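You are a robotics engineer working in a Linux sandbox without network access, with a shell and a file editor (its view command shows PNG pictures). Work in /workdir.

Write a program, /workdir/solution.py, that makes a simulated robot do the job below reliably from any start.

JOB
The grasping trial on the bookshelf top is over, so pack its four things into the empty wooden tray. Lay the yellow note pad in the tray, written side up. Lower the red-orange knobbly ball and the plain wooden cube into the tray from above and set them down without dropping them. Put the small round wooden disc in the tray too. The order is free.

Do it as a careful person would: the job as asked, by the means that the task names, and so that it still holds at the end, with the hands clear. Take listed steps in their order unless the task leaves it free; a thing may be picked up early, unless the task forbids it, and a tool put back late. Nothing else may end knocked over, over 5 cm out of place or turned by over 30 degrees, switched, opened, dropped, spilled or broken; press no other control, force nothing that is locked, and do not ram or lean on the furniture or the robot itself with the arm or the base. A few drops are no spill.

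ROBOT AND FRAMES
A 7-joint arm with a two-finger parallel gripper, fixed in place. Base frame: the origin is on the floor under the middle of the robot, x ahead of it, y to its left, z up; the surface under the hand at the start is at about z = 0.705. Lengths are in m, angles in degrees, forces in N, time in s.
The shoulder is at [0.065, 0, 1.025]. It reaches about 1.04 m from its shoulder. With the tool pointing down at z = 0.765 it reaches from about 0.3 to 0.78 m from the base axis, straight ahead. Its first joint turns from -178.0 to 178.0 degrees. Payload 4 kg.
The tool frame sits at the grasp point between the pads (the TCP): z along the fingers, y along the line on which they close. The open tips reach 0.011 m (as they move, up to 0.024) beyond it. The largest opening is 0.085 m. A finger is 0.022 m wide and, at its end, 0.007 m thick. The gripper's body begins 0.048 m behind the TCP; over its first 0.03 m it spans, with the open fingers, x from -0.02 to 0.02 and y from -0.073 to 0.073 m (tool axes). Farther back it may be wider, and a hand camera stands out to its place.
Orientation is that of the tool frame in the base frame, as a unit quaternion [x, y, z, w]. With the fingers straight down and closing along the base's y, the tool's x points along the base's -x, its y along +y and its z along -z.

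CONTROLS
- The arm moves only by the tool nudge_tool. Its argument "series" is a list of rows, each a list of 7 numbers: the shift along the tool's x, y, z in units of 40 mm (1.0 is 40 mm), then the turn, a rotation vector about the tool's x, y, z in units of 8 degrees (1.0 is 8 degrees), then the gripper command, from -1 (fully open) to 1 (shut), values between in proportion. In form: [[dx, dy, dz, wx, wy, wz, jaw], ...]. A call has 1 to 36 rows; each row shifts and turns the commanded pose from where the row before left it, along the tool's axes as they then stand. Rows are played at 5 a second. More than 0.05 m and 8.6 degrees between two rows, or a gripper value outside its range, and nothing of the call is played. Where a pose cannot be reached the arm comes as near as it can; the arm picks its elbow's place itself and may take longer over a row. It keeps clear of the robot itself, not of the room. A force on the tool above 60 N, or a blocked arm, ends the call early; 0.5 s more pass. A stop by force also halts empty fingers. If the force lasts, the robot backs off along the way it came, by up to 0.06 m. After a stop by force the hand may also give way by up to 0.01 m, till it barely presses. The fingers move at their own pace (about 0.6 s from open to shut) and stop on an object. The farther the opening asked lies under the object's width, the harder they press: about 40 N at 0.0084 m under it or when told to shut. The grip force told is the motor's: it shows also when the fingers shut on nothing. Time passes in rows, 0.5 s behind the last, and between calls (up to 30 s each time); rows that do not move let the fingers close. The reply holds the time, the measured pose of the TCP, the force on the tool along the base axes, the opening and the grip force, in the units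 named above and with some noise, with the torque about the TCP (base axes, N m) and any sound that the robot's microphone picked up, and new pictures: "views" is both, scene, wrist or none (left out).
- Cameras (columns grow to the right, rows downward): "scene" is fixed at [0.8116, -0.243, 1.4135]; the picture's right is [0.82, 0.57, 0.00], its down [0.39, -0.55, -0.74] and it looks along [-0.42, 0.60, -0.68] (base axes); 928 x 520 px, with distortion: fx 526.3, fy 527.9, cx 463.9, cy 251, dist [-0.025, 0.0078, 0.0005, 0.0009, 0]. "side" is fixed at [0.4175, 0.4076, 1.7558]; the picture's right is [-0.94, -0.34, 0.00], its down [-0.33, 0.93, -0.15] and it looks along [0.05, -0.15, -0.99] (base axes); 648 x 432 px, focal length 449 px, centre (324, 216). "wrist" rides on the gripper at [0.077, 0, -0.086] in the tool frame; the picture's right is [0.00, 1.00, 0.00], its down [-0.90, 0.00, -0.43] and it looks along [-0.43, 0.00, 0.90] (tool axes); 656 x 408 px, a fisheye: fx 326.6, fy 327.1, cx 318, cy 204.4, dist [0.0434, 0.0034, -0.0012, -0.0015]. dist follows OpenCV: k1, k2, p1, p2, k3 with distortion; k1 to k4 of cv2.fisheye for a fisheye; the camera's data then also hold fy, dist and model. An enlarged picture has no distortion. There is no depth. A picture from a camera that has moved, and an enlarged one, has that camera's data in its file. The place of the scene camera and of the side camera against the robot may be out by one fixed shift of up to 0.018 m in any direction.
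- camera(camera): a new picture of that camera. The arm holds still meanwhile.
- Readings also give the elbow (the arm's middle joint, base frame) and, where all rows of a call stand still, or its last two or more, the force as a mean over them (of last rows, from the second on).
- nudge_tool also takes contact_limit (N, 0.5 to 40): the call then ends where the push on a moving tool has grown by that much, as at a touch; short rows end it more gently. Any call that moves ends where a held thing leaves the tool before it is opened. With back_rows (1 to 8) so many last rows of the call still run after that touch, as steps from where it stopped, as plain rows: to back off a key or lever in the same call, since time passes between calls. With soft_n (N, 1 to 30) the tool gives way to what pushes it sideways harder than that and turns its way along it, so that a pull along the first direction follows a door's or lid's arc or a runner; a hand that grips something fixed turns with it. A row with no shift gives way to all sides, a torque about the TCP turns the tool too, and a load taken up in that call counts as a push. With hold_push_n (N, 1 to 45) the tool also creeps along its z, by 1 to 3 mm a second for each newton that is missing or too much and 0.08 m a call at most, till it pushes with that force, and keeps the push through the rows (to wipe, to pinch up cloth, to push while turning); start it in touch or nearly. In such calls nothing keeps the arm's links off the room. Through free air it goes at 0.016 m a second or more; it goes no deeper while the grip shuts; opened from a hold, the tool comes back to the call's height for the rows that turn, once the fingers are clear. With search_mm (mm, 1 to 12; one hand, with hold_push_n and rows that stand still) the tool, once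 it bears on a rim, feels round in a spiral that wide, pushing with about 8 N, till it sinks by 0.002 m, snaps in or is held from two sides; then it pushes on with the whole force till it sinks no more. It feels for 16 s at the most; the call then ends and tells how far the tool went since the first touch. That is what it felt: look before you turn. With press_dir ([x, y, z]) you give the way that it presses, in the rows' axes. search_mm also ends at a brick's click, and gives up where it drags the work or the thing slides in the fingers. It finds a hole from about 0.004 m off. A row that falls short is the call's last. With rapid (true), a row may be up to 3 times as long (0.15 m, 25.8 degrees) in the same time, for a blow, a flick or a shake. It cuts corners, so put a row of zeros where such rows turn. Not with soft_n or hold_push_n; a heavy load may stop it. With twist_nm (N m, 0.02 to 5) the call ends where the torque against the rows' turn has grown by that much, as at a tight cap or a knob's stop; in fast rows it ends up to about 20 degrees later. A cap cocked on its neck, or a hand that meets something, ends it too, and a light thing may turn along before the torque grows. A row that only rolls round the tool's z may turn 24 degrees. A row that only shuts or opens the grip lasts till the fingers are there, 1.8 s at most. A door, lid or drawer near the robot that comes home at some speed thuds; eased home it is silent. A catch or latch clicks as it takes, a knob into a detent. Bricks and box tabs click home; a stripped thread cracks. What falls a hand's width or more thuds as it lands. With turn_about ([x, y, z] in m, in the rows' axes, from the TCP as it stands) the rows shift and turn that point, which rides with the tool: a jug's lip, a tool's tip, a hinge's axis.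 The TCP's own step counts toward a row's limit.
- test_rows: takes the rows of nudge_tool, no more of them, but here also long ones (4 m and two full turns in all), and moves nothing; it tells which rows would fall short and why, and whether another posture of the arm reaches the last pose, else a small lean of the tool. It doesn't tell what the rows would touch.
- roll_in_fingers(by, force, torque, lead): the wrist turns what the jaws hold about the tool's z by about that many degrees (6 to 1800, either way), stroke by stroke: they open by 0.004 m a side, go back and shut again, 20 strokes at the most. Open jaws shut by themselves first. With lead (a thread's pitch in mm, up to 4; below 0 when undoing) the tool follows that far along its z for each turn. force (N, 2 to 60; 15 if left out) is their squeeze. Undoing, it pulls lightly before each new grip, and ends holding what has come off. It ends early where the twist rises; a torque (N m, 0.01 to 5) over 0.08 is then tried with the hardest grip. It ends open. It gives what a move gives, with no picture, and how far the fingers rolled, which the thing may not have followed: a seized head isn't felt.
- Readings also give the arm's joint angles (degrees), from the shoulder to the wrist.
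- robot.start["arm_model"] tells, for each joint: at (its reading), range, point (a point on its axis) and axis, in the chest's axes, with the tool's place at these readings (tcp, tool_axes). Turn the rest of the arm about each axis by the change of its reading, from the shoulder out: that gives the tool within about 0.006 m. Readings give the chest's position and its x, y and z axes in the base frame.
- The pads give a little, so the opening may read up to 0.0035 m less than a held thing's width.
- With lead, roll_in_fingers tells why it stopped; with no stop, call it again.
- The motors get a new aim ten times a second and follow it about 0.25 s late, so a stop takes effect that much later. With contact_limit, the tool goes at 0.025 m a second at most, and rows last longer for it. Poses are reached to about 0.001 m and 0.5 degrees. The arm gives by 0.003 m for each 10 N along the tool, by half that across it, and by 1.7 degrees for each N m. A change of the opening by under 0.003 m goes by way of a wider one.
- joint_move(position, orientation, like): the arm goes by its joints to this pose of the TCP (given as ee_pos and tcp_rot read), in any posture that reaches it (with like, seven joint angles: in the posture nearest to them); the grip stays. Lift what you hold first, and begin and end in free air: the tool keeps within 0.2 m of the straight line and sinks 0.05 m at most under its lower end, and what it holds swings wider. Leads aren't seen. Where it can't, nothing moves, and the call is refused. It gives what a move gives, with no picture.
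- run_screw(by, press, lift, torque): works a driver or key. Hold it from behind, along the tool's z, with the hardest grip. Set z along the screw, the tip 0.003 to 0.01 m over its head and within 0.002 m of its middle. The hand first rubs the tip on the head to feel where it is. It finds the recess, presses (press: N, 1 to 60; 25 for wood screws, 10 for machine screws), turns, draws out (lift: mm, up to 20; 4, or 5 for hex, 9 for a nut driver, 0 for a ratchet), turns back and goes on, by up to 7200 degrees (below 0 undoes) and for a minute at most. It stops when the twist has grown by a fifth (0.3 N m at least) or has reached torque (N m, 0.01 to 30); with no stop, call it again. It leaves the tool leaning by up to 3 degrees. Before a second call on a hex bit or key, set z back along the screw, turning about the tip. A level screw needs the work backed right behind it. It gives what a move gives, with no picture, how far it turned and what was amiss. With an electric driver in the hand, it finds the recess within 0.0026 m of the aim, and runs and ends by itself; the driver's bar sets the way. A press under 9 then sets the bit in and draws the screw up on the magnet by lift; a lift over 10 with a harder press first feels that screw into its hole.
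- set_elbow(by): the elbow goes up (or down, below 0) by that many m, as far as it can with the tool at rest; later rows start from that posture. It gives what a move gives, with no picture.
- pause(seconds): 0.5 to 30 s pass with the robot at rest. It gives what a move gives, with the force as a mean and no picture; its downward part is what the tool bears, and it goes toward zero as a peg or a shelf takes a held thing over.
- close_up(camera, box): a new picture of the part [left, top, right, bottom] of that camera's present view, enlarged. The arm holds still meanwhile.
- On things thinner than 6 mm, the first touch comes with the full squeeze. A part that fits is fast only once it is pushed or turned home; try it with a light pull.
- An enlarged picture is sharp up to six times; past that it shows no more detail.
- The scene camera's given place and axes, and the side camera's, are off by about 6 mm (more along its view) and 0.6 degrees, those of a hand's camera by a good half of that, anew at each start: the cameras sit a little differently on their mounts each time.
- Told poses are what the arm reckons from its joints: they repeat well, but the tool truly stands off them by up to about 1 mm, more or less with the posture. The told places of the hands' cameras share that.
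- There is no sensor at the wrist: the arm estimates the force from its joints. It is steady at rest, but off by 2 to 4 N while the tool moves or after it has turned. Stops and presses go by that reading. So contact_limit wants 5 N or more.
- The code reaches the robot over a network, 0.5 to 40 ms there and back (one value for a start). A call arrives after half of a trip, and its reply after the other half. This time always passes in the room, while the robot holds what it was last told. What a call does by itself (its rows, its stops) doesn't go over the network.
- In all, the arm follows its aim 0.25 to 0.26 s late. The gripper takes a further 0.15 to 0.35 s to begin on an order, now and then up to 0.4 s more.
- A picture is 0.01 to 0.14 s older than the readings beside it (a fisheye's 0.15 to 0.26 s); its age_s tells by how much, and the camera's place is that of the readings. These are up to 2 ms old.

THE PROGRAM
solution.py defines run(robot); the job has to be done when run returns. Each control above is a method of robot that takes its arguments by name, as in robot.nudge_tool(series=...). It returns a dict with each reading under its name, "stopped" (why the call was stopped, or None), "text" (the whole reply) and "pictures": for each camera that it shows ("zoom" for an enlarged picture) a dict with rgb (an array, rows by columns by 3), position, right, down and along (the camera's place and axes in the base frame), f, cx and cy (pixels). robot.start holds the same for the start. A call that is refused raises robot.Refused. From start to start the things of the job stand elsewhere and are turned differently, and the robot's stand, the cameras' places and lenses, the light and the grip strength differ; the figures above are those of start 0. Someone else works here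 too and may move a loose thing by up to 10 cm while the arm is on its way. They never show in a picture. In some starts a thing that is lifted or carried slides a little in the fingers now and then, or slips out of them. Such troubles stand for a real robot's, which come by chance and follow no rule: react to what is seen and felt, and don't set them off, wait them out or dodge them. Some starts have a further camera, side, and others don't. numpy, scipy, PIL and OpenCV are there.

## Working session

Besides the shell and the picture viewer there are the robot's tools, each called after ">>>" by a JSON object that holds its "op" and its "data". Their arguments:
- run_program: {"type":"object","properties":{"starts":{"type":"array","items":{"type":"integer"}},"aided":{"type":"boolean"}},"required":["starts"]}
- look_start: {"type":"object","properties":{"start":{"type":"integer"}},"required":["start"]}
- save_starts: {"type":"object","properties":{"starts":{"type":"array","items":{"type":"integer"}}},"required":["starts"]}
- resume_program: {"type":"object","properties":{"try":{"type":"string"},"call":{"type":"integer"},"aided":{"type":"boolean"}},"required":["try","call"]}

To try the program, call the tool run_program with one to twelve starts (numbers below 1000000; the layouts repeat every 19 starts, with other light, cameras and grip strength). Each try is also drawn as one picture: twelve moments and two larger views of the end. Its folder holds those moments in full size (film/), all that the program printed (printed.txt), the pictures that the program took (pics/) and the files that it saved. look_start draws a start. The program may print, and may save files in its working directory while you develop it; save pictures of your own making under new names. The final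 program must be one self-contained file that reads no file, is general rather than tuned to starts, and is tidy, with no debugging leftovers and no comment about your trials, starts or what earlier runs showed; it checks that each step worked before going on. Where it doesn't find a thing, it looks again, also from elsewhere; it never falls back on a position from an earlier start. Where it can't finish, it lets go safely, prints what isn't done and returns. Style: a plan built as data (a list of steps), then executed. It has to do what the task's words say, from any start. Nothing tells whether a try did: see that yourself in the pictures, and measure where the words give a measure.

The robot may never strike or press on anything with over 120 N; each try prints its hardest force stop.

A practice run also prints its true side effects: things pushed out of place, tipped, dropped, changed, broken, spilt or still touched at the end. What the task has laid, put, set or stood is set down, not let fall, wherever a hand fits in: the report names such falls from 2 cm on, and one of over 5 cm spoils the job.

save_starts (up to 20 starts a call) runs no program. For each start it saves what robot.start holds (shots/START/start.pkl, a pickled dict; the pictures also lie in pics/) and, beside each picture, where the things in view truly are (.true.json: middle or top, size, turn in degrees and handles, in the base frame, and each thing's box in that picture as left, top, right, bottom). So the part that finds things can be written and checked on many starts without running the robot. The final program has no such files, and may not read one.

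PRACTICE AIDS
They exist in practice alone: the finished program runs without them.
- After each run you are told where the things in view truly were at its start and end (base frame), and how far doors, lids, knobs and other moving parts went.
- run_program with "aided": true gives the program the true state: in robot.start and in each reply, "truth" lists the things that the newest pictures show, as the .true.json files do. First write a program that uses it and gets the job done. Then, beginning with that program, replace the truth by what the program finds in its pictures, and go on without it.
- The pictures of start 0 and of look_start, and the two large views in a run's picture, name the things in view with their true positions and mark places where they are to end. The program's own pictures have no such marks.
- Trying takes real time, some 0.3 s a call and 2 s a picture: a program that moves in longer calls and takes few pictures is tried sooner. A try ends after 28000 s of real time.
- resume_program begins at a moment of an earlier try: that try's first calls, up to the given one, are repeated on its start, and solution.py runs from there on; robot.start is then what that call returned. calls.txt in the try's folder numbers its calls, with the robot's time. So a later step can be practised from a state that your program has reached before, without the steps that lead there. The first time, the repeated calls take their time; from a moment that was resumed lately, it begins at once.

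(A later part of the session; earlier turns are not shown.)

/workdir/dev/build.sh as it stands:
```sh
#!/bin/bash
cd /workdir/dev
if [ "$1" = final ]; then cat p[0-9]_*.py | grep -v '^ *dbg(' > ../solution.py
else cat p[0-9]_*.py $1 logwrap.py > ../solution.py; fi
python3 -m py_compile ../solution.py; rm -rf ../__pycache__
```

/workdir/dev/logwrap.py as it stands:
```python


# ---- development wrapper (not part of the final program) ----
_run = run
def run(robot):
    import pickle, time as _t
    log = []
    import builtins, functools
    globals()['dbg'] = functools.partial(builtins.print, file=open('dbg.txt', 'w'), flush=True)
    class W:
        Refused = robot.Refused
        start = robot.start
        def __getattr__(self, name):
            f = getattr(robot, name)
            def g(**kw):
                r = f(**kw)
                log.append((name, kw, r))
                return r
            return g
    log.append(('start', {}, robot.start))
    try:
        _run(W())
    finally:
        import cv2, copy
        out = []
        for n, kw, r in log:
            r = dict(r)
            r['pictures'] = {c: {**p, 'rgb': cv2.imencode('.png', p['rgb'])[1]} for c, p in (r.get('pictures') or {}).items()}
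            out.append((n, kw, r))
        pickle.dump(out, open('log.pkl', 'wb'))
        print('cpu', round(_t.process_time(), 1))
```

>>> {"op": "run_program", "data": {"starts": [4000,4001,4002,4003,4004,4005,4006,4007,4008,4009]}}

```text
start 4000: the program ran to its end; ended at 228 s after 132 calls; force stops 0; side effects: none; picture: runs/020_start4000/film.png
truly, at the start (base frame, m): note pad middle [0.558, 0.009, 0.71], turned -125.0 degrees; block tray top [0.35, 0.593, 0.71], turned 126.0 degrees; knobbly ball middle [0.207, 0.46, 0.736]; wooden cube middle [0.228, 0.351, 0.73], turned -36.0 degrees; wooden disc middle [0.399, 0.25, 0.716], turned 134.0 degrees; block tray middle [0.35, 0.593, 0.722], turned 126.0 degrees; square peg middle [0.099, 0.679, 0.742], turned -55.0 degrees; square peg middle [0.021, 0.714, 0.742], turned -25.0 degrees
truly, at the end (base frame, m): note pad middle [0.34, 0.54, 0.716], turned -54.0 degrees; block tray top [0.351, 0.593, 0.71], turned 126.0 degrees; knobbly ball middle [0.347, 0.663, 0.742]; wooden cube middle [0.418, 0.564, 0.736], turned -54.0 degrees; wooden disc middle [0.28, 0.614, 0.722], turned 171.0 degrees; block tray middle [0.351, 0.593, 0.722], turned 126.0 degrees; square peg middle [0.099, 0.679, 0.742], turned -55.0 degrees; square peg middle [0.021, 0.714, 0.742], turned -25.0 degrees; board marker middle [0.467, 0.719, 1.217], turned 45.0 degrees; board marker middle [0.598, 0.604, 1.217], turned -135.0 degrees; marker cap middle [0.601, 0.567, 1.217], turned 45.0 degrees; power adapter middle [0.625, 0.296, 0.716], turned -19.0 degrees; marker cap middle [0.634, 0.568, 1.217], turned -135.0 degrees; axis sketch middle [0.445, 0.159, 0.705], its own corners [[0.359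, 0.172, 0.705], [0.46, 0.073, 0.705], [0.532, 0.146, 0.705], [0.43, 0.245, 0.705]], 100% lying open
truly, parts that move: joystick turns from -20 (shut) to 20 (open) degrees: -0 at the start, -0 to -0 on the way, -0 at the end; controller power button slides from 0 (shut) to 2 (open) mm: -0 at the start, -0 to -0 on the way, -0 at the end; controller auto button slides from 0 (shut) to 2 (open) mm: -0 at the start, -0 to -0 on the way, -0 at the end; controller zero button slides from 0 (shut) to 2 (open) mm: -0 at the start, -0 to -0 on the way, -0 at the end; supply power button slides from 0 (shut) to 2 (open) mm: -0 at the start, -0 to -0 on the way, -0 at the end
Trouble with the note pad: it has moved.
All four things are in the tray.
cpu 51.0

start 4001: the program ran to its end; ended at 233 s after 134 calls; force stops 0; side effects: none; picture: runs/020_start4001/film.png
truly, at the start (base frame, m): note pad middle [0.652, 0.079, 0.71], turned -162.0 degrees; block tray top [0.473, 0.591, 0.71], turned -141.0 degrees; knobbly ball middle [0.313, 0.495, 0.736]; wooden cube middle [0.383, 0.395, 0.73], turned 170.0 degrees; wooden disc middle [0.59, 0.328, 0.716], turned 121.0 degrees; block tray middle [0.473, 0.591, 0.722], turned -141.0 degrees; square peg middle [0.186, 0.696, 0.742], turned -55.0 degrees; square peg middle [0.109, 0.731, 0.742], turned -25.0 degrees; axis sketch middle [0.551, 0.195, 0.705], its own corners [[0.465, 0.207, 0.705], [0.566, 0.109, 0.705], [0.638, 0.182, 0.705], [0.536, 0.281, 0.705]], 100% lying open
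truly, at the end (base frame, m): note pad middle [0.456, 0.529, 0.716], turned -51.0 degrees; block tray top [0.473, 0.591, 0.71], turned -141.0 degrees; knobbly ball middle [0.458, 0.649, 0.742]; wooden cube middle [0.537, 0.602, 0.736], turned 128.0 degrees; wooden disc middle [0.399, 0.592, 0.722], turned -171.0 degrees; block tray middle [0.473, 0.591, 0.722], turned -141.0 degrees; square peg middle [0.186, 0.696, 0.742], turned -55.0 degrees; axis sketch middle [0.551, 0.195, 0.705], its own corners [[0.465, 0.207, 0.705], [0.566, 0.109, 0.705], [0.638, 0.182, 0.705], [0.536, 0.281, 0.705]], 100% lying open; power adapter middle [0.731, 0.331, 0.716], turned -19.0 degrees; square peg middle [0.109, 0.731, 0.742], turned -25.0 degrees; board marker middle [0.573, 0.754, 1.217], turned 45.0 degrees; power adapter cord middle [0.762, 0.549, 0.584]; marker cap middle [0.531, 0.795, 1.217], turned 45.0 degrees; marker cap middle [0.707, 0.602, 1.217], turned 45.0 degrees
truly, parts that move: joystick turns from -20 (shut) to 20 (open) degrees: -0 at the start, -0 to -0 on the way, -0 at the end; controller power button slides from 0 (shut) to 2 (open) mm: -0 at the start, -0 to -0 on the way, -0 at the end; controller auto button slides from 0 (shut) to 2 (open) mm: -0 at the start, -0 to -0 on the way, -0 at the end; controller zero button slides from 0 (shut) to 2 (open) mm: -0 at the start, -0 to -0 on the way, -0 at the end; supply power button slides from 0 (shut) to 2 (open) mm: -0 at the start, -0 to -0 on the way, -0 at the end
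Trouble with the note pad: it has moved.
All four things are in the tray.
cpu 54.4

start 4002: the program ran to its end; ended at 181 s after 111 calls; force stops 0; side effects: none; picture: runs/020_start4002/film.png
truly, at the start (base frame, m): note pad middle [0.629, 0.012, 0.71], turned 65.0 degrees; block tray top [0.433, 0.538, 0.71], turned -53.0 degrees; knobbly ball middle [0.277, 0.46, 0.736]; wooden cube middle [0.414, 0.22, 0.73], turned 102.0 degrees; wooden disc middle [0.363, 0.383, 0.716], turned -22.0 degrees; block tray middle [0.433, 0.538, 0.722], turned -53.0 degrees; square peg middle [0.058, 0.567, 0.742], turned -55.0 degrees; square peg middle [-0.02, 0.602, 0.742], turned -25.0 degrees; book middle [0.308, 0.42, 0.533], turned -45.0 degrees
truly, at the end (base frame, m): note pad middle [0.433, 0.473, 0.716], turned 127.0 degrees; block tray top [0.433, 0.538, 0.71], turned -53.0 degrees; knobbly ball middle [0.433, 0.603, 0.742]; wooden cube middle [0.504, 0.518, 0.736], turned 127.0 degrees; wooden disc middle [0.364, 0.556, 0.722], turned -16.0 degrees; block tray middle [0.433, 0.538, 0.722], turned -53.0 degrees; book middle [0.308, 0.42, 0.533], turned -45.0 degrees; square peg middle [0.058, 0.567, 0.742], turned -55.0 degrees; power adapter middle [0.696, 0.296, 0.716], turned -19.0 degrees; axis sketch middle [0.516, 0.159, 0.705], its own corners [[0.43, 0.172, 0.705], [0.531, 0.073, 0.705], [0.602, 0.147, 0.705], [0.501, 0.245, 0.705]], 100% lying open; book middle [0.306, 0.417, 0.505], turned -44.0 degrees; marker cap middle [0.672, 0.567, 1.217], turned 45.0 degrees; book middle [0.308, 0.419, 0.484], turned -45.0 degrees; board marker middle [0.668, 0.604, 1.217], turned -135.0 degrees; book middle [0.503, 0.222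, 0.568], turned -50.0 degrees; book middle [0.484, 0.228, 0.548], turned -45.0 degrees
truly, parts that move: joystick turns from -20 (shut) to 20 (open) degrees: -0 at the start, -0 to -0 on the way, -0 at the end; controller power button slides from 0 (shut) to 2 (open) mm: -0 at the start, -0 to -0 on the way, -0 at the end; controller auto button slides from 0 (shut) to 2 (open) mm: -0 at the start, -0 to -0 on the way, -0 at the end; controller zero button slides from 0 (shut) to 2 (open) mm: -0 at the start, -0 to -0 on the way, -0 at the end; supply power button slides from 0 (shut) to 2 (open) mm: -0 at the start, -0 to -0 on the way, -0 at the end
All four things are in the tray.
cpu 41.5

start 4003: the program ran to its end; ended at 193 s after 113 calls; force stops 0; side effects: none; picture: runs/020_start4003/film.png
truly, at the start (base frame, m): note pad middle [0.641, 0.068, 0.71], turned 164.0 degrees; block tray top [0.42, 0.649, 0.71], turned 43.0 degrees; knobbly ball middle [0.277, 0.531, 0.736]; wooden cube middle [0.31, 0.436, 0.73], turned -85.0 degrees; wooden disc middle [0.393, 0.338, 0.716], turned -79.0 degrees; block tray middle [0.42, 0.649, 0.722], turned 43.0 degrees; book middle [0.317, 0.497, 0.633], turned -44.0 degrees; axis sketch middle [0.516, 0.23, 0.705], its own corners [[0.43, 0.243, 0.705], [0.531, 0.144, 0.705], [0.602, 0.217, 0.705], [0.501, 0.316, 0.705]], 100% lying open; book middle [0.319, 0.499, 0.6], turned -45.0 degrees
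truly, at the end (base frame, m): note pad middle [0.409, 0.586, 0.716], turned -138.0 degrees; block tray top [0.42, 0.649, 0.71], turned 43.0 degrees; knobbly ball middle [0.409, 0.708, 0.742]; wooden cube middle [0.486, 0.664, 0.736], turned -138.0 degrees; wooden disc middle [0.349, 0.646, 0.722], turned -37.0 degrees; block tray middle [0.42, 0.649, 0.722], turned 43.0 degrees; book middle [0.317, 0.497, 0.633], turned -44.0 degrees; book middle [0.319, 0.499, 0.6], turned -45.0 degrees; book middle [0.312, 0.494, 0.573], turned -45.0 degrees; book middle [0.314, 0.496, 0.556], turned -44.0 degrees; book middle [0.308, 0.491, 0.533], turned -45.0 degrees; book middle [0.306, 0.487, 0.505], turned -44.0 degrees; square peg middle [0.047, 0.759, 0.742], turned -55.0 degrees; axis sketch middle [0.516, 0.23, 0.705], its own corners [[0.43, 0.243, 0.705], [0.531, 0.144, 0.705], [0.602, 0.217, 0.705], [0.501, 0.316, 0.705]], 100% lying open; book middle [0.514, 0.298, 0.608], turned -40.0 degrees; book middle [0.308, 0.489, 0.484], turned -45.0 degrees
truly, parts that move: joystick turns from -20 (shut) to 20 (open) degrees: -0 at the start, -0 to -0 on the way, -0 at the end; controller power button slides from 0 (shut) to 2 (open) mm: -0 at the start, -0 to -0 on the way, -0 at the end; controller auto button slides from 0 (shut) to 2 (open) mm: -0 at the start, -0 to -0 on the way, -0 at the end; controller zero button slides from 0 (shut) to 2 (open) mm: -0 at the start, -0 to -0 on the way, -0 at the end; supply power button slides from 0 (shut) to 2 (open) mm: -0 at the start, -0 to -0 on the way, -0 at the end
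All four things are in the tray.
cpu 44.2

start 4004: the program ran to its end; ended at 222 s after 124 calls; force stops 0; side effects: none; picture: runs/020_start4004/film.png
truly, at the start (base frame, m): note pad middle [0.619, -0.033, 0.71], turned -159.0 degrees; block tray top [0.373, 0.587, 0.71], turned 45.0 degrees; knobbly ball middle [0.242, 0.425, 0.736]; wooden cube middle [0.174, 0.448, 0.73], turned -104.0 degrees; wooden disc middle [0.425, 0.325, 0.716], turned 171.0 degrees; block tray middle [0.373, 0.587, 0.722], turned 45.0 degrees; board marker middle [0.678, 0.49, 1.217], turned 45.0 degrees; marker cap middle [0.637, 0.532, 1.217], turned 45.0 degrees; axis sketch middle [0.481, 0.124, 0.705], its own corners [[0.394, 0.137, 0.705], [0.496, 0.038, 0.705], [0.567, 0.111, 0.705], [0.466, 0.21, 0.705]], 100% lying open; power adapter middle [0.661, 0.261, 0.716], turned -19.0 degrees; marker cap middle [0.669, 0.533, 1.217], turned -135.0 degrees; board marker middle [0.633, 0.569, 1.217], turned -135.0 degrees; adapter lead middle [0.647, 0.137, 0.71]; barrel plug middle [0.643, 0.066, 0.71], turned -94.0 degrees; power supply box middle [0.765, 0.186, 0.731], turned -33.0 degrees; board marker middle [0.502, 0.683, 1.217], turned 45.0 degrees
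truly, at the end (base frame, m): note pad middle [0.365, 0.523, 0.716], turned -45.0 degrees; block tray top [0.373, 0.587, 0.71], turned 45.0 degrees; knobbly ball middle [0.382, 0.649, 0.742]; wooden cube middle [0.437, 0.602, 0.736], turned 134.0 degrees; wooden disc middle [0.301, 0.58, 0.722], turned -130.0 degrees; block tray middle [0.373, 0.587, 0.722], turned 45.0 degrees; square peg middle [0.027, 0.536, 0.742], turned -55.0 degrees; board marker middle [0.502, 0.683, 1.217], turned 45.0 degrees; marker cap middle [0.46, 0.725, 1.217], turned 45.0 degrees; book middle [0.273, 0.385, 0.533], turned -45.0 degrees; book middle [0.271, 0.381, 0.505], turned -44.0 degrees; square peg middle [-0.051, 0.571, 0.742], turned -25.0 degrees; board marker middle [0.633, 0.569, 1.217], turned -135.0 degrees; marker cap middle [0.637, 0.532, 1.217], turned 45.0 degrees; book middle [0.273, 0.383, 0.484], turned -45.0 degrees
truly, parts that move: joystick turns from -20 (shut) to 20 (open) degrees: -0 at the start, -0 to -0 on the way, -0 at the end; controller power button slides from 0 (shut) to 2 (open) mm: -0 at the start, -0 to -0 on the way, -0 at the end; controller auto button slides from 0 (shut) to 2 (open) mm: -0 at the start, -0 to -0 on the way, -0 at the end; controller zero button slides from 0 (shut) to 2 (open) mm: -0 at the start, -0 to -0 on the way, -0 at the end; supply power button slides from 0 (shut) to 2 (open) mm: -0 at the start, -0 to -0 on the way, -0 at the end
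Trouble with the note pad: it has moved.
All four things are in the tray.
cpu 47.3

start 4005: the program ran to its end; ended at 187 s after 113 calls; force stops 0; side effects: none; picture: runs/020_start4005/film.png
truly, at the start (base frame, m): note pad middle [0.611, 0.023, 0.71], turned 42.0 degrees; block tray top [0.464, 0.602, 0.71], turned 119.0 degrees; knobbly ball middle [0.277, 0.46, 0.736]; wooden cube middle [0.306, 0.329, 0.73], turned 109.0 degrees; wooden disc middle [0.527, 0.345, 0.716], turned -54.0 degrees; block tray middle [0.464, 0.602, 0.722], turned 119.0 degrees; square peg middle [0.139, 0.596, 0.742], turned -55.0 degrees; square peg middle [0.061, 0.631, 0.742], turned -25.0 degrees; book middle [0.317, 0.426, 0.633], turned -44.0 degrees; book middle [0.319, 0.428, 0.6], turned -45.0 degrees; peg board middle [-0.073, 0.737, 0.722], turned -45.0 degrees
truly, at the end (base frame, m): note pad middle [0.455, 0.541, 0.716], turned 29.0 degrees; block tray top [0.464, 0.602, 0.71], turned 119.0 degrees; knobbly ball middle [0.467, 0.672, 0.742]; wooden cube middle [0.529, 0.568, 0.736], turned 120.0 degrees; wooden disc middle [0.398, 0.632, 0.722], turned -24.0 degrees; block tray middle [0.464, 0.602, 0.722], turned 119.0 degrees; book middle [0.317, 0.426, 0.633], turned -44.0 degrees; square peg middle [0.139, 0.596, 0.742], turned -55.0 degrees; book middle [0.319, 0.428, 0.6], turned -45.0 degrees; book middle [0.312, 0.424, 0.573], turned -45.0 degrees; book middle [0.315, 0.425, 0.556], turned -44.0 degrees; board marker middle [0.537, 0.719, 1.217], turned 45.0 degrees; book middle [0.308, 0.42, 0.533], turned -45.0 degrees; square peg middle [0.061, 0.631, 0.742], turned -25.0 degrees; power adapter middle [0.696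, 0.296, 0.716], turned -19.0 degrees; board marker middle [0.668, 0.604, 1.217], turned -135.0 degrees
truly, parts that move: joystick turns from -20 (shut) to 20 (open) degrees: -0 at the start, -0 to -0 on the way, -0 at the end; controller power button slides from 0 (shut) to 2 (open) mm: -0 at the start, -0 to -0 on the way, -0 at the end; controller auto button slides from 0 (shut) to 2 (open) mm: -0 at the start, -0 to -0 on the way, -0 at the end; controller zero button slides from 0 (shut) to 2 (open) mm: -0 at the start, -0 to -0 on the way, -0 at the end; supply power button slides from 0 (shut) to 2 (open) mm: -0 at the start, -0 to -0 on the way, -0 at the end
All four things are in the tray.
cpu 41.7

start 4006: the program ran to its end; ended at 185 s after 114 calls; force stops 0; side effects: none; picture: runs/020_start4006/film.png
truly, at the start (base frame, m): note pad middle [0.593, -0.022, 0.71], turned 162.0 degrees; block tray top [0.424, 0.54, 0.71], turned -57.0 degrees; knobbly ball middle [0.242, 0.425, 0.736]; wooden cube middle [0.305, 0.342, 0.73], turned 123.0 degrees; wooden disc middle [0.375, 0.289, 0.716], turned -129.0 degrees; block tray middle [0.424, 0.54, 0.722], turned -57.0 degrees; axis sketch middle [0.481, 0.124, 0.705], its own corners [[0.394, 0.137, 0.705], [0.496, 0.038, 0.705], [0.567, 0.111, 0.705], [0.466, 0.21, 0.705]], 100% lying open; power adapter middle [0.661, 0.26, 0.716], turned -19.0 degrees; book middle [0.284, 0.393, 0.6], turned -45.0 degrees; adapter lead middle [0.647, 0.137, 0.71]; marker cap middle [0.637, 0.531, 1.217], turned 45.0 degrees; book middle [0.483, 0.193, 0.588], turned -40.0 degrees; board marker middle [0.678, 0.49, 1.217], turned 45.0 degrees; board marker middle [0.633, 0.569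, 1.217], turned -135.0 degrees; book middle [0.276, 0.388, 0.573], turned -45.0 degrees; marker cap middle [0.669, 0.533, 1.217], turned -135.0 degrees
truly, at the end (base frame, m): note pad middle [0.42, 0.478, 0.716], turned -147.0 degrees; block tray top [0.424, 0.54, 0.71], turned -57.0 degrees; knobbly ball middle [0.425, 0.61, 0.742]; wooden cube middle [0.494, 0.518, 0.736], turned 123.0 degrees; wooden disc middle [0.356, 0.566, 0.722], turned -66.0 degrees; block tray middle [0.424, 0.54, 0.722], turned -57.0 degrees; book middle [0.284, 0.393, 0.6], turned -45.0 degrees; book middle [0.276, 0.388, 0.573], turned -45.0 degrees; book middle [0.279, 0.39, 0.556], turned -45.0 degrees; board marker middle [0.502, 0.683, 1.217], turned 45.0 degrees; power adapter middle [0.661, 0.26, 0.716], turned -19.0 degrees; book middle [0.273, 0.385, 0.533], turned -46.0 degrees; marker cap middle [0.461, 0.724, 1.217], turned 45.0 degrees; square peg middle [0.045, 0.62, 0.742], turned -55.0 degrees; marker cap middle [0.637, 0.531, 1.217], turned 45.0 degrees; board marker middle [0.633, 0.569, 1.217], turned -135.0 degrees
truly, parts that move: joystick turns from -20 (shut) to 20 (open) degrees: -0 at the start, -0 to -0 on the way, -0 at the end; controller power button slides from 0 (shut) to 2 (open) mm: -0 at the start, -0 to -0 on the way, -0 at the end; controller auto button slides from 0 (shut) to 2 (open) mm: -0 at the start, -0 to -0 on the way, -0 at the end; supply power button slides from 0 (shut) to 2 (open) mm: -0 at the start, -0 to -0 on the way, -0 at the end; controller zero button slides from 0 (shut) to 2 (open) mm: -0 at the start, -0 to -0 on the way, -0 at the end
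All four things are in the tray.
cpu 41.9

start 4007: the program ran to its end; ended at 212 s after 128 calls; force stops 0; side effects: none; picture: runs/020_start4007/film.png
truly, at the start (base frame, m): note pad middle [0.539, 0.047, 0.71], turned 124.0 degrees; block tray top [0.395, 0.551, 0.71], turned -45.0 degrees; knobbly ball middle [0.207, 0.46, 0.736]; wooden cube middle [0.165, 0.398, 0.73], turned -121.0 degrees; wooden disc middle [0.391, 0.248, 0.716], turned -92.0 degrees; block tray middle [0.395, 0.551, 0.722], turned -45.0 degrees; axis sketch middle [0.445, 0.159, 0.705], its own corners [[0.359, 0.172, 0.705], [0.46, 0.073, 0.705], [0.532, 0.146, 0.705], [0.43, 0.245, 0.705]], 100% lying open; adapter lead middle [0.612, 0.172, 0.71]; power adapter middle [0.625, 0.296, 0.716], turned -19.0 degrees; barrel plug middle [0.608, 0.101, 0.71], turned -94.0 degrees; power supply box middle [0.729, 0.222, 0.731], turned -33.0 degrees; controller power button middle [0.721, -0.003, 0.751], slid to -0.0 (shut 0.0, open 0.002); joystick middle [0.694, -0.074, 0.793], turned to -0.0 degrees (shut -20.0, open 20.0); board marker middle [0.643, 0.525, 1.217], turned 45.0 degrees; controller auto button middle [0.737, -0.015, 0.751], slid to -0.0 (shut 0.0, open 0.002); controller zero button middle [0.754, -0.026, 0.751], slid to -0.0 (shut 0.0, open 0.002)
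truly, at the end (base frame, m): note pad middle [0.403, 0.487, 0.716], turned 135.0 degrees; block tray top [0.395, 0.551, 0.71], turned -45.0 degrees; knobbly ball middle [0.384, 0.62, 0.742]; wooden cube middle [0.468, 0.542, 0.736], turned -135.0 degrees; wooden disc middle [0.324, 0.561, 0.722], turned -63.0 degrees; block tray middle [0.395, 0.551, 0.722], turned -45.0 degrees; square peg middle [0.095, 0.569, 0.742], turned -55.0 degrees; power adapter middle [0.625, 0.296, 0.716], turned -19.0 degrees; square peg middle [0.017, 0.605, 0.742], turned -25.0 degrees; board marker middle [0.467, 0.719, 1.217], turned 45.0 degrees; marker cap middle [0.601, 0.567, 1.217], turned 45.0 degrees; axis sketch middle [0.445, 0.159, 0.705], its own corners [[0.359, 0.172, 0.705], [0.46, 0.073, 0.705], [0.532, 0.146, 0.705], [0.43, 0.245, 0.705]], 100% lying open; board marker middle [0.598, 0.604, 1.217], turned -135.0 degrees; marker cap middle [0.634, 0.568, 1.217], turned -135.0 degrees; power adapter cord middle [0.656, 0.513, 0.584]; board marker middle [0.643, 0.525, 1.217], turned 45.0 degrees
truly, parts that move: controller power button slides from 0 (shut) to 2 (open) mm: -0 at the start, -0 to -0 on the way, -0 at the end; joystick turns from -20 (shut) to 20 (open) degrees: -0 at the start, -0 to -0 on the way, -0 at the end; controller auto button slides from 0 (shut) to 2 (open) mm: -0 at the start, -0 to -0 on the way, -0 at the end; controller zero button slides from 0 (shut) to 2 (open) mm: -0 at the start, -0 to -0 on the way, -0 at the end; supply power button slides from 0 (shut) to 2 (open) mm: -0 at the start, -0 to -0 on the way, -0 at the end
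Trouble with the note pad: it has moved.
All four things are in the tray.
cpu 46.6

start 4008: the program ran to its end; ended at 175 s after 105 calls; force stops 0; side effects: none; picture: runs/020_start4008/film.png
truly, at the start (base frame, m): note pad middle [0.585, 0.063, 0.71], turned -43.0 degrees; block tray top [0.4, 0.559, 0.71], turned -48.0 degrees; knobbly ball middle [0.277, 0.46, 0.736]; wooden cube middle [0.315, 0.344, 0.73], turned -78.0 degrees; wooden disc middle [0.523, 0.364, 0.716], turned -33.0 degrees; block tray middle [0.4, 0.559, 0.722], turned -48.0 degrees; axis sketch middle [0.516, 0.159, 0.705], its own corners [[0.43, 0.172, 0.705], [0.531, 0.073, 0.705], [0.602, 0.146, 0.705], [0.501, 0.245, 0.705]], 100% lying open; book middle [0.319, 0.428, 0.6], turned -45.0 degrees
truly, at the end (base frame, m): note pad middle [0.404, 0.495, 0.716], turned -48.0 degrees; block tray top [0.4, 0.559, 0.71], turned -48.0 degrees; knobbly ball middle [0.384, 0.622, 0.742]; wooden cube middle [0.471, 0.547, 0.736], turned -48.0 degrees; wooden disc middle [0.327, 0.572, 0.722], turned -7.0 degrees; block tray middle [0.4, 0.559, 0.722], turned -48.0 degrees; book middle [0.319, 0.428, 0.6], turned -45.0 degrees; book middle [0.312, 0.424, 0.573], turned -45.0 degrees; book middle [0.315, 0.425, 0.556], turned -45.0 degrees; book middle [0.308, 0.42, 0.533], turned -46.0 degrees; book middle [0.306, 0.416, 0.505], turned -44.0 degrees; square peg middle [-0.009, 0.5, 0.742], turned -55.0 degrees; board marker middle [0.538, 0.718, 1.217], turned 45.0 degrees; book middle [0.308, 0.419, 0.484], turned -45.0 degrees; axis sketch middle [0.516, 0.159, 0.705], its own corners [[0.43, 0.172, 0.705], [0.531, 0.073, 0.705], [0.602, 0.146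, 0.705], [0.501, 0.245, 0.705]], 100% lying open; power adapter middle [0.696, 0.296, 0.716], turned -19.0 degrees
truly, parts that move: joystick turns from -20 (shut) to 20 (open) degrees: -0 at the start, -0 to -0 on the way, -0 at the end; controller power button slides from 0 (shut) to 2 (open) mm: -0 at the start, -0 to -0 on the way, -0 at the end; supply power button slides from 0 (shut) to 2 (open) mm: -0 at the start, -0 to -0 on the way, -0 at the end; controller auto button slides from 0 (shut) to 2 (open) mm: -0 at the start, -0 to -0 on the way, -0 at the end; controller zero button slides from 0 (shut) to 2 (open) mm: -0 at the start, -0 to -0 on the way, -0 at the end
All four things are in the tray.
cpu 38.2

start 4009: the program ran to its end; ended at 198 s after 116 calls; force stops 0; side effects: none; picture: runs/020_start4009/film.png
truly, at the start (base frame, m): note pad middle [0.63, 0.093, 0.71], turned -91.0 degrees; block tray top [0.489, 0.6, 0.71], turned 49.0 degrees; knobbly ball middle [0.313, 0.495, 0.736]; wooden cube middle [0.383, 0.431, 0.73], turned 90.0 degrees; wooden disc middle [0.592, 0.272, 0.716], turned -93.0 degrees; block tray middle [0.489, 0.6, 0.722], turned 49.0 degrees; axis sketch middle [0.551, 0.195, 0.705], its own corners [[0.465, 0.207, 0.705], [0.566, 0.109, 0.705], [0.638, 0.182, 0.705], [0.536, 0.281, 0.705]], 100% lying open; joystick middle [0.8, -0.039, 0.793], turned to -0.0 degrees (shut -20.0, open 20.0); barrel plug middle [0.714, 0.137, 0.71], turned -94.0 degrees; controller power button middle [0.827, 0.033, 0.751], slid to -0.0 (shut 0.0, open 0.002); adapter lead middle [0.718, 0.208, 0.71]; joystick controller middle [0.824, -0.007, 0.734], turned -36.0 degrees; controller auto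 button middle [0.843, 0.021, 0.751], slid to -0.0 (shut 0.0, open 0.002); controller zero button middle [0.86, 0.009, 0.751], slid to -0.0 (shut 0.0, open 0.002); supply power button middle [0.816, 0.18, 0.726], slid to -0.0 (shut 0.0, open 0.002); power adapter middle [0.731, 0.331, 0.716], turned -19.0 degrees
truly, at the end (base frame, m): note pad middle [0.485, 0.536, 0.716], turned 49.0 degrees; block tray top [0.489, 0.6, 0.71], turned 49.0 degrees; knobbly ball middle [0.481, 0.643, 0.742]; wooden cube middle [0.55, 0.622, 0.736], turned 49.0 degrees; wooden disc middle [0.417, 0.588, 0.722], turned -14.0 degrees; block tray middle [0.489, 0.6, 0.722], turned 49.0 degrees; book middle [0.347, 0.459, 0.573], turned -45.0 degrees; book middle [0.35, 0.46, 0.556], turned -44.0 degrees; book middle [0.343, 0.456, 0.533], turned -45.0 degrees; power adapter middle [0.731, 0.331, 0.716], turned -19.0 degrees; axis sketch middle [0.551, 0.195, 0.705], its own corners [[0.465, 0.207, 0.705], [0.566, 0.109, 0.705], [0.638, 0.182, 0.705], [0.536, 0.281, 0.705]], 100% lying open; book middle [0.341, 0.452, 0.505], turned -44.0 degrees; board marker middle [0.573, 0.754, 1.217], turned 45.0 degrees; square peg middle [0.054, 0.563, 0.742], turned -55.0 degrees; book middle [0.343, 0.454, 0.484], turned -45.0 degrees; marker cap middle [0.707, 0.602, 1.217], turned 45.0 degrees
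truly, parts that move: joystick turns from -20 (shut) to 20 (open) degrees: -0 at the start, -0 to -0 on the way, -0 at the end; controller power button slides from 0 (shut) to 2 (open) mm: -0 at the start, -0 to -0 on the way, -0 at the end; controller auto button slides from 0 (shut) to 2 (open) mm: -0 at the start, -0 to -0 on the way, -0 at the end; controller zero button slides from 0 (shut) to 2 (open) mm: -0 at the start, -0 to -0 on the way, -0 at the end; supply power button slides from 0 (shut) to 2 (open) mm: -0 at the start, -0 to -0 on the way, -0 at the end
All four things are in the tray.
cpu 46.2
```

```bash
cd /workdir/runs; for s in 4000 4001 4004 4007; do echo $s; awk '/^carry/{exit} /^  grasp|^  stage|TROUBLE/{print}' 020_start$s/dbg.txt | cut -c1-90 | head -6; done; cat > ../dev/margins.sh <<'E'
#!/bin/bash
cd /workdir/runs
for k in tray stage hold; do echo -n "$k: "; grep -H "^  $k " $1*/dbg.txt | awk -v k=$k '{s=(k=="hold")?$(NF-1):$NF; split($1,a,"/"); print s, a[1]}' | sort -n | awk '{n++; if(n<=10) printf "%s(%s) ", $1, substr($2,10)} END{print "N="n}'; done
echo -n "tray gain: "; grep -h "^  tray " $1*/dbg.txt | awk '{print $2}' | sort -n | tail -5 | xargs
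echo -n "down: "; grep -h "^  down " $1*/dbg.txt | awk '{print $3}' | sort -g | sed -n '1,3p;$p' | xargs
echo -n "grasp room: "; grep -h "^  grasp " $1*/dbg.txt | awk '{print $NF}' | sort -g | head -5 | xargs
echo -n "place room: "; grep -h "^  place " $1*/dbg.txt | awk '{print $NF}' | sort -g | head -8 | xargs
echo -n "height: "; grep -h "^  height " $1*/dbg.txt | awk '{print $NF}' | sort -g | tail -8 | xargs
E
bash ../dev/margins.sh 020
```

```text
4000
  grasp [0.5576 0.0102 0.7213] -35 0 0.02
  stage 34.7 [-0.1 -0.8  0. ] [ 0.1  0.6 85.4] 0.97
  stage 38.1 [-13.9  18.5   0. ] [-21.9  -7.7  26.7] 0.32
TROUBLE it has moved
  grasp [ 0.6213 -0.0008  0.7249] -35 30 0.0214
  stage 68.0 [ 0.2 -1.2  0. ] [-43.5   0.1  77.4] 0.98
4001
  grasp [0.6521 0.0804 0.7213] -72 0 0.0204
  stage 34.2 [ 0.2 -0.5  0. ] [ 1.  -0.  86.2] 0.96
  stage 37.7 [-7.7  3.1  0. ] [-5.   6.2 26.4] 0.15
TROUBLE it has moved
  grasp [0.7168 0.0209 0.7213] 15 0 0.0117
  stage 66.6 [ 0.2 -0.5  0. ] [-1.3  0.6 85.7] 0.97
4004
  grasp [ 0.6182 -0.0334  0.7213] 21 0 0.0327
  stage 37.2 [ 0.4 -0.4  0. ] [ 0.3  1.  85. ] 0.96
  stage 40.7 [ 25.5 -16.2   0. ] [18.1 24.1 26.2] 0.95
TROUBLE it has moved
  grasp [ 0.6434 -0.0501  0.7224] 21 6 0.0107
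  stage 67.7 [ 0.1 -0.7  0. ] [-9.4  0.4 85.6] 0.97
4007
  grasp [0.539  0.0465 0.7213] 34 0 0.0764
  stage 33.3 [-0.2  0.2  0. ] [ 0.4  0.1 86.2] 0.97
  stage 36.8 [20.9 19.7  0. ] [28.4 -4.2 26.1] 0.43
TROUBLE it has moved
  grasp [0.5795 0.0372 0.7213] 35 0 0.0371
  stage 60.7 [0.  1.2 0. ] [ 1.4 -1.  86.1] 0.96
tray: 0.76(4002) 0.79(4008) 0.8(4001) 0.8(4009) 0.81(4003) 0.82(4002) 0.82(4005) 0.82(4007) 0.83(4006) 0.84(4000) N=80
stage: 0.15(4001) 0.32(4000) 0.43(4007) 0.75(4007) 0.76(4003) 0.76(4003) 0.77(4000) 0.77(4004) 0.78(4002) 0.79(4003) N=128
hold: 0.47(4002) 0.55(4006) 0.61(4004) 0.62(4003) 0.66(4001) 0.66(4005) 0.67(4009) 0.68(4008) 0.69(4005) 0.69(4008) N=120
tray gain: 0.01 0.01 0.03 0.03 0.06
down: -0.002 -0.0016 -0.0016 0.0013
grasp room: 0.0107 0.0117 0.0131 0.0152 0.0163
place room: 0.0072 0.0087 0.0089 0.0093 0.0093 0.0098 0.0099 0.01
height: 0.071 0.082 0.082 0.094 0.094 0.107 0.108 0.124
```

View /workdir/runs/020_start4004/film.png

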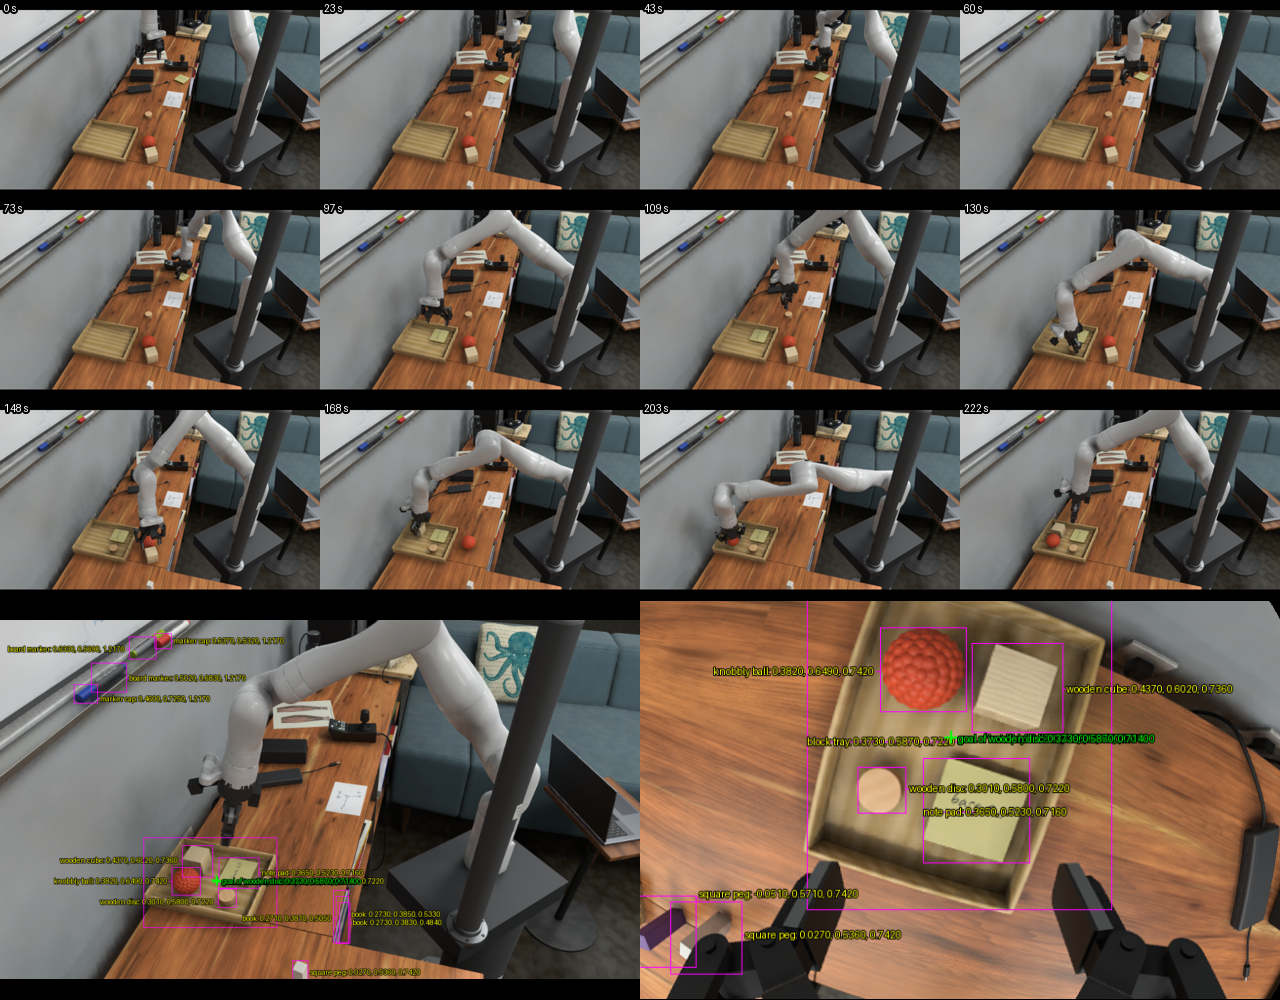

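```bash
cd /workdir/dev && ./build.sh final && mkdir -p old3 && cp p*.py ../solution.py old3/ && grep -c dbg ../solution.py; tail -32 ../solution.py
```

```text
0
        return [Packer.free_hand, *PACKING]
    return [Packer.free_hand] if failures == TRIES_A_ROUND else []


def execute(plan, packer):
    """Does the steps, mending the plan where one fails. Returns the things that are not done, and why."""
    failures, undone = Counter(), {}
    while plan:
        (action, kind), *plan = plan
        try:
            action(packer, kind)
            if action is Packer.confirm:
                undone.pop(kind, None)
        except (Trouble, packer.robot.Refused) as trouble:
            print(f"Trouble with the {kind.name}: {trouble}.")
            failures[kind] += 1
            undone[kind] = trouble
            rest = list(dropwhile(lambda step: step.kind is kind, plan))
            plan = steps(remedy(failures[kind]), kind) + rest
    return undone


def run(robot):
    packer, undone = Packer(robot), ORDER
    packer.survey()
    for _ in range(ROUNDS):
        undone = execute(steps(PACKING, *undone) + steps([Packer.confirm], *ORDER), packer)
        if not undone:
            print("All four things are in the tray.")
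            return
    for kind, trouble in undone.items():
        print(f"Not done: the {kind.name} ({trouble}).")
```

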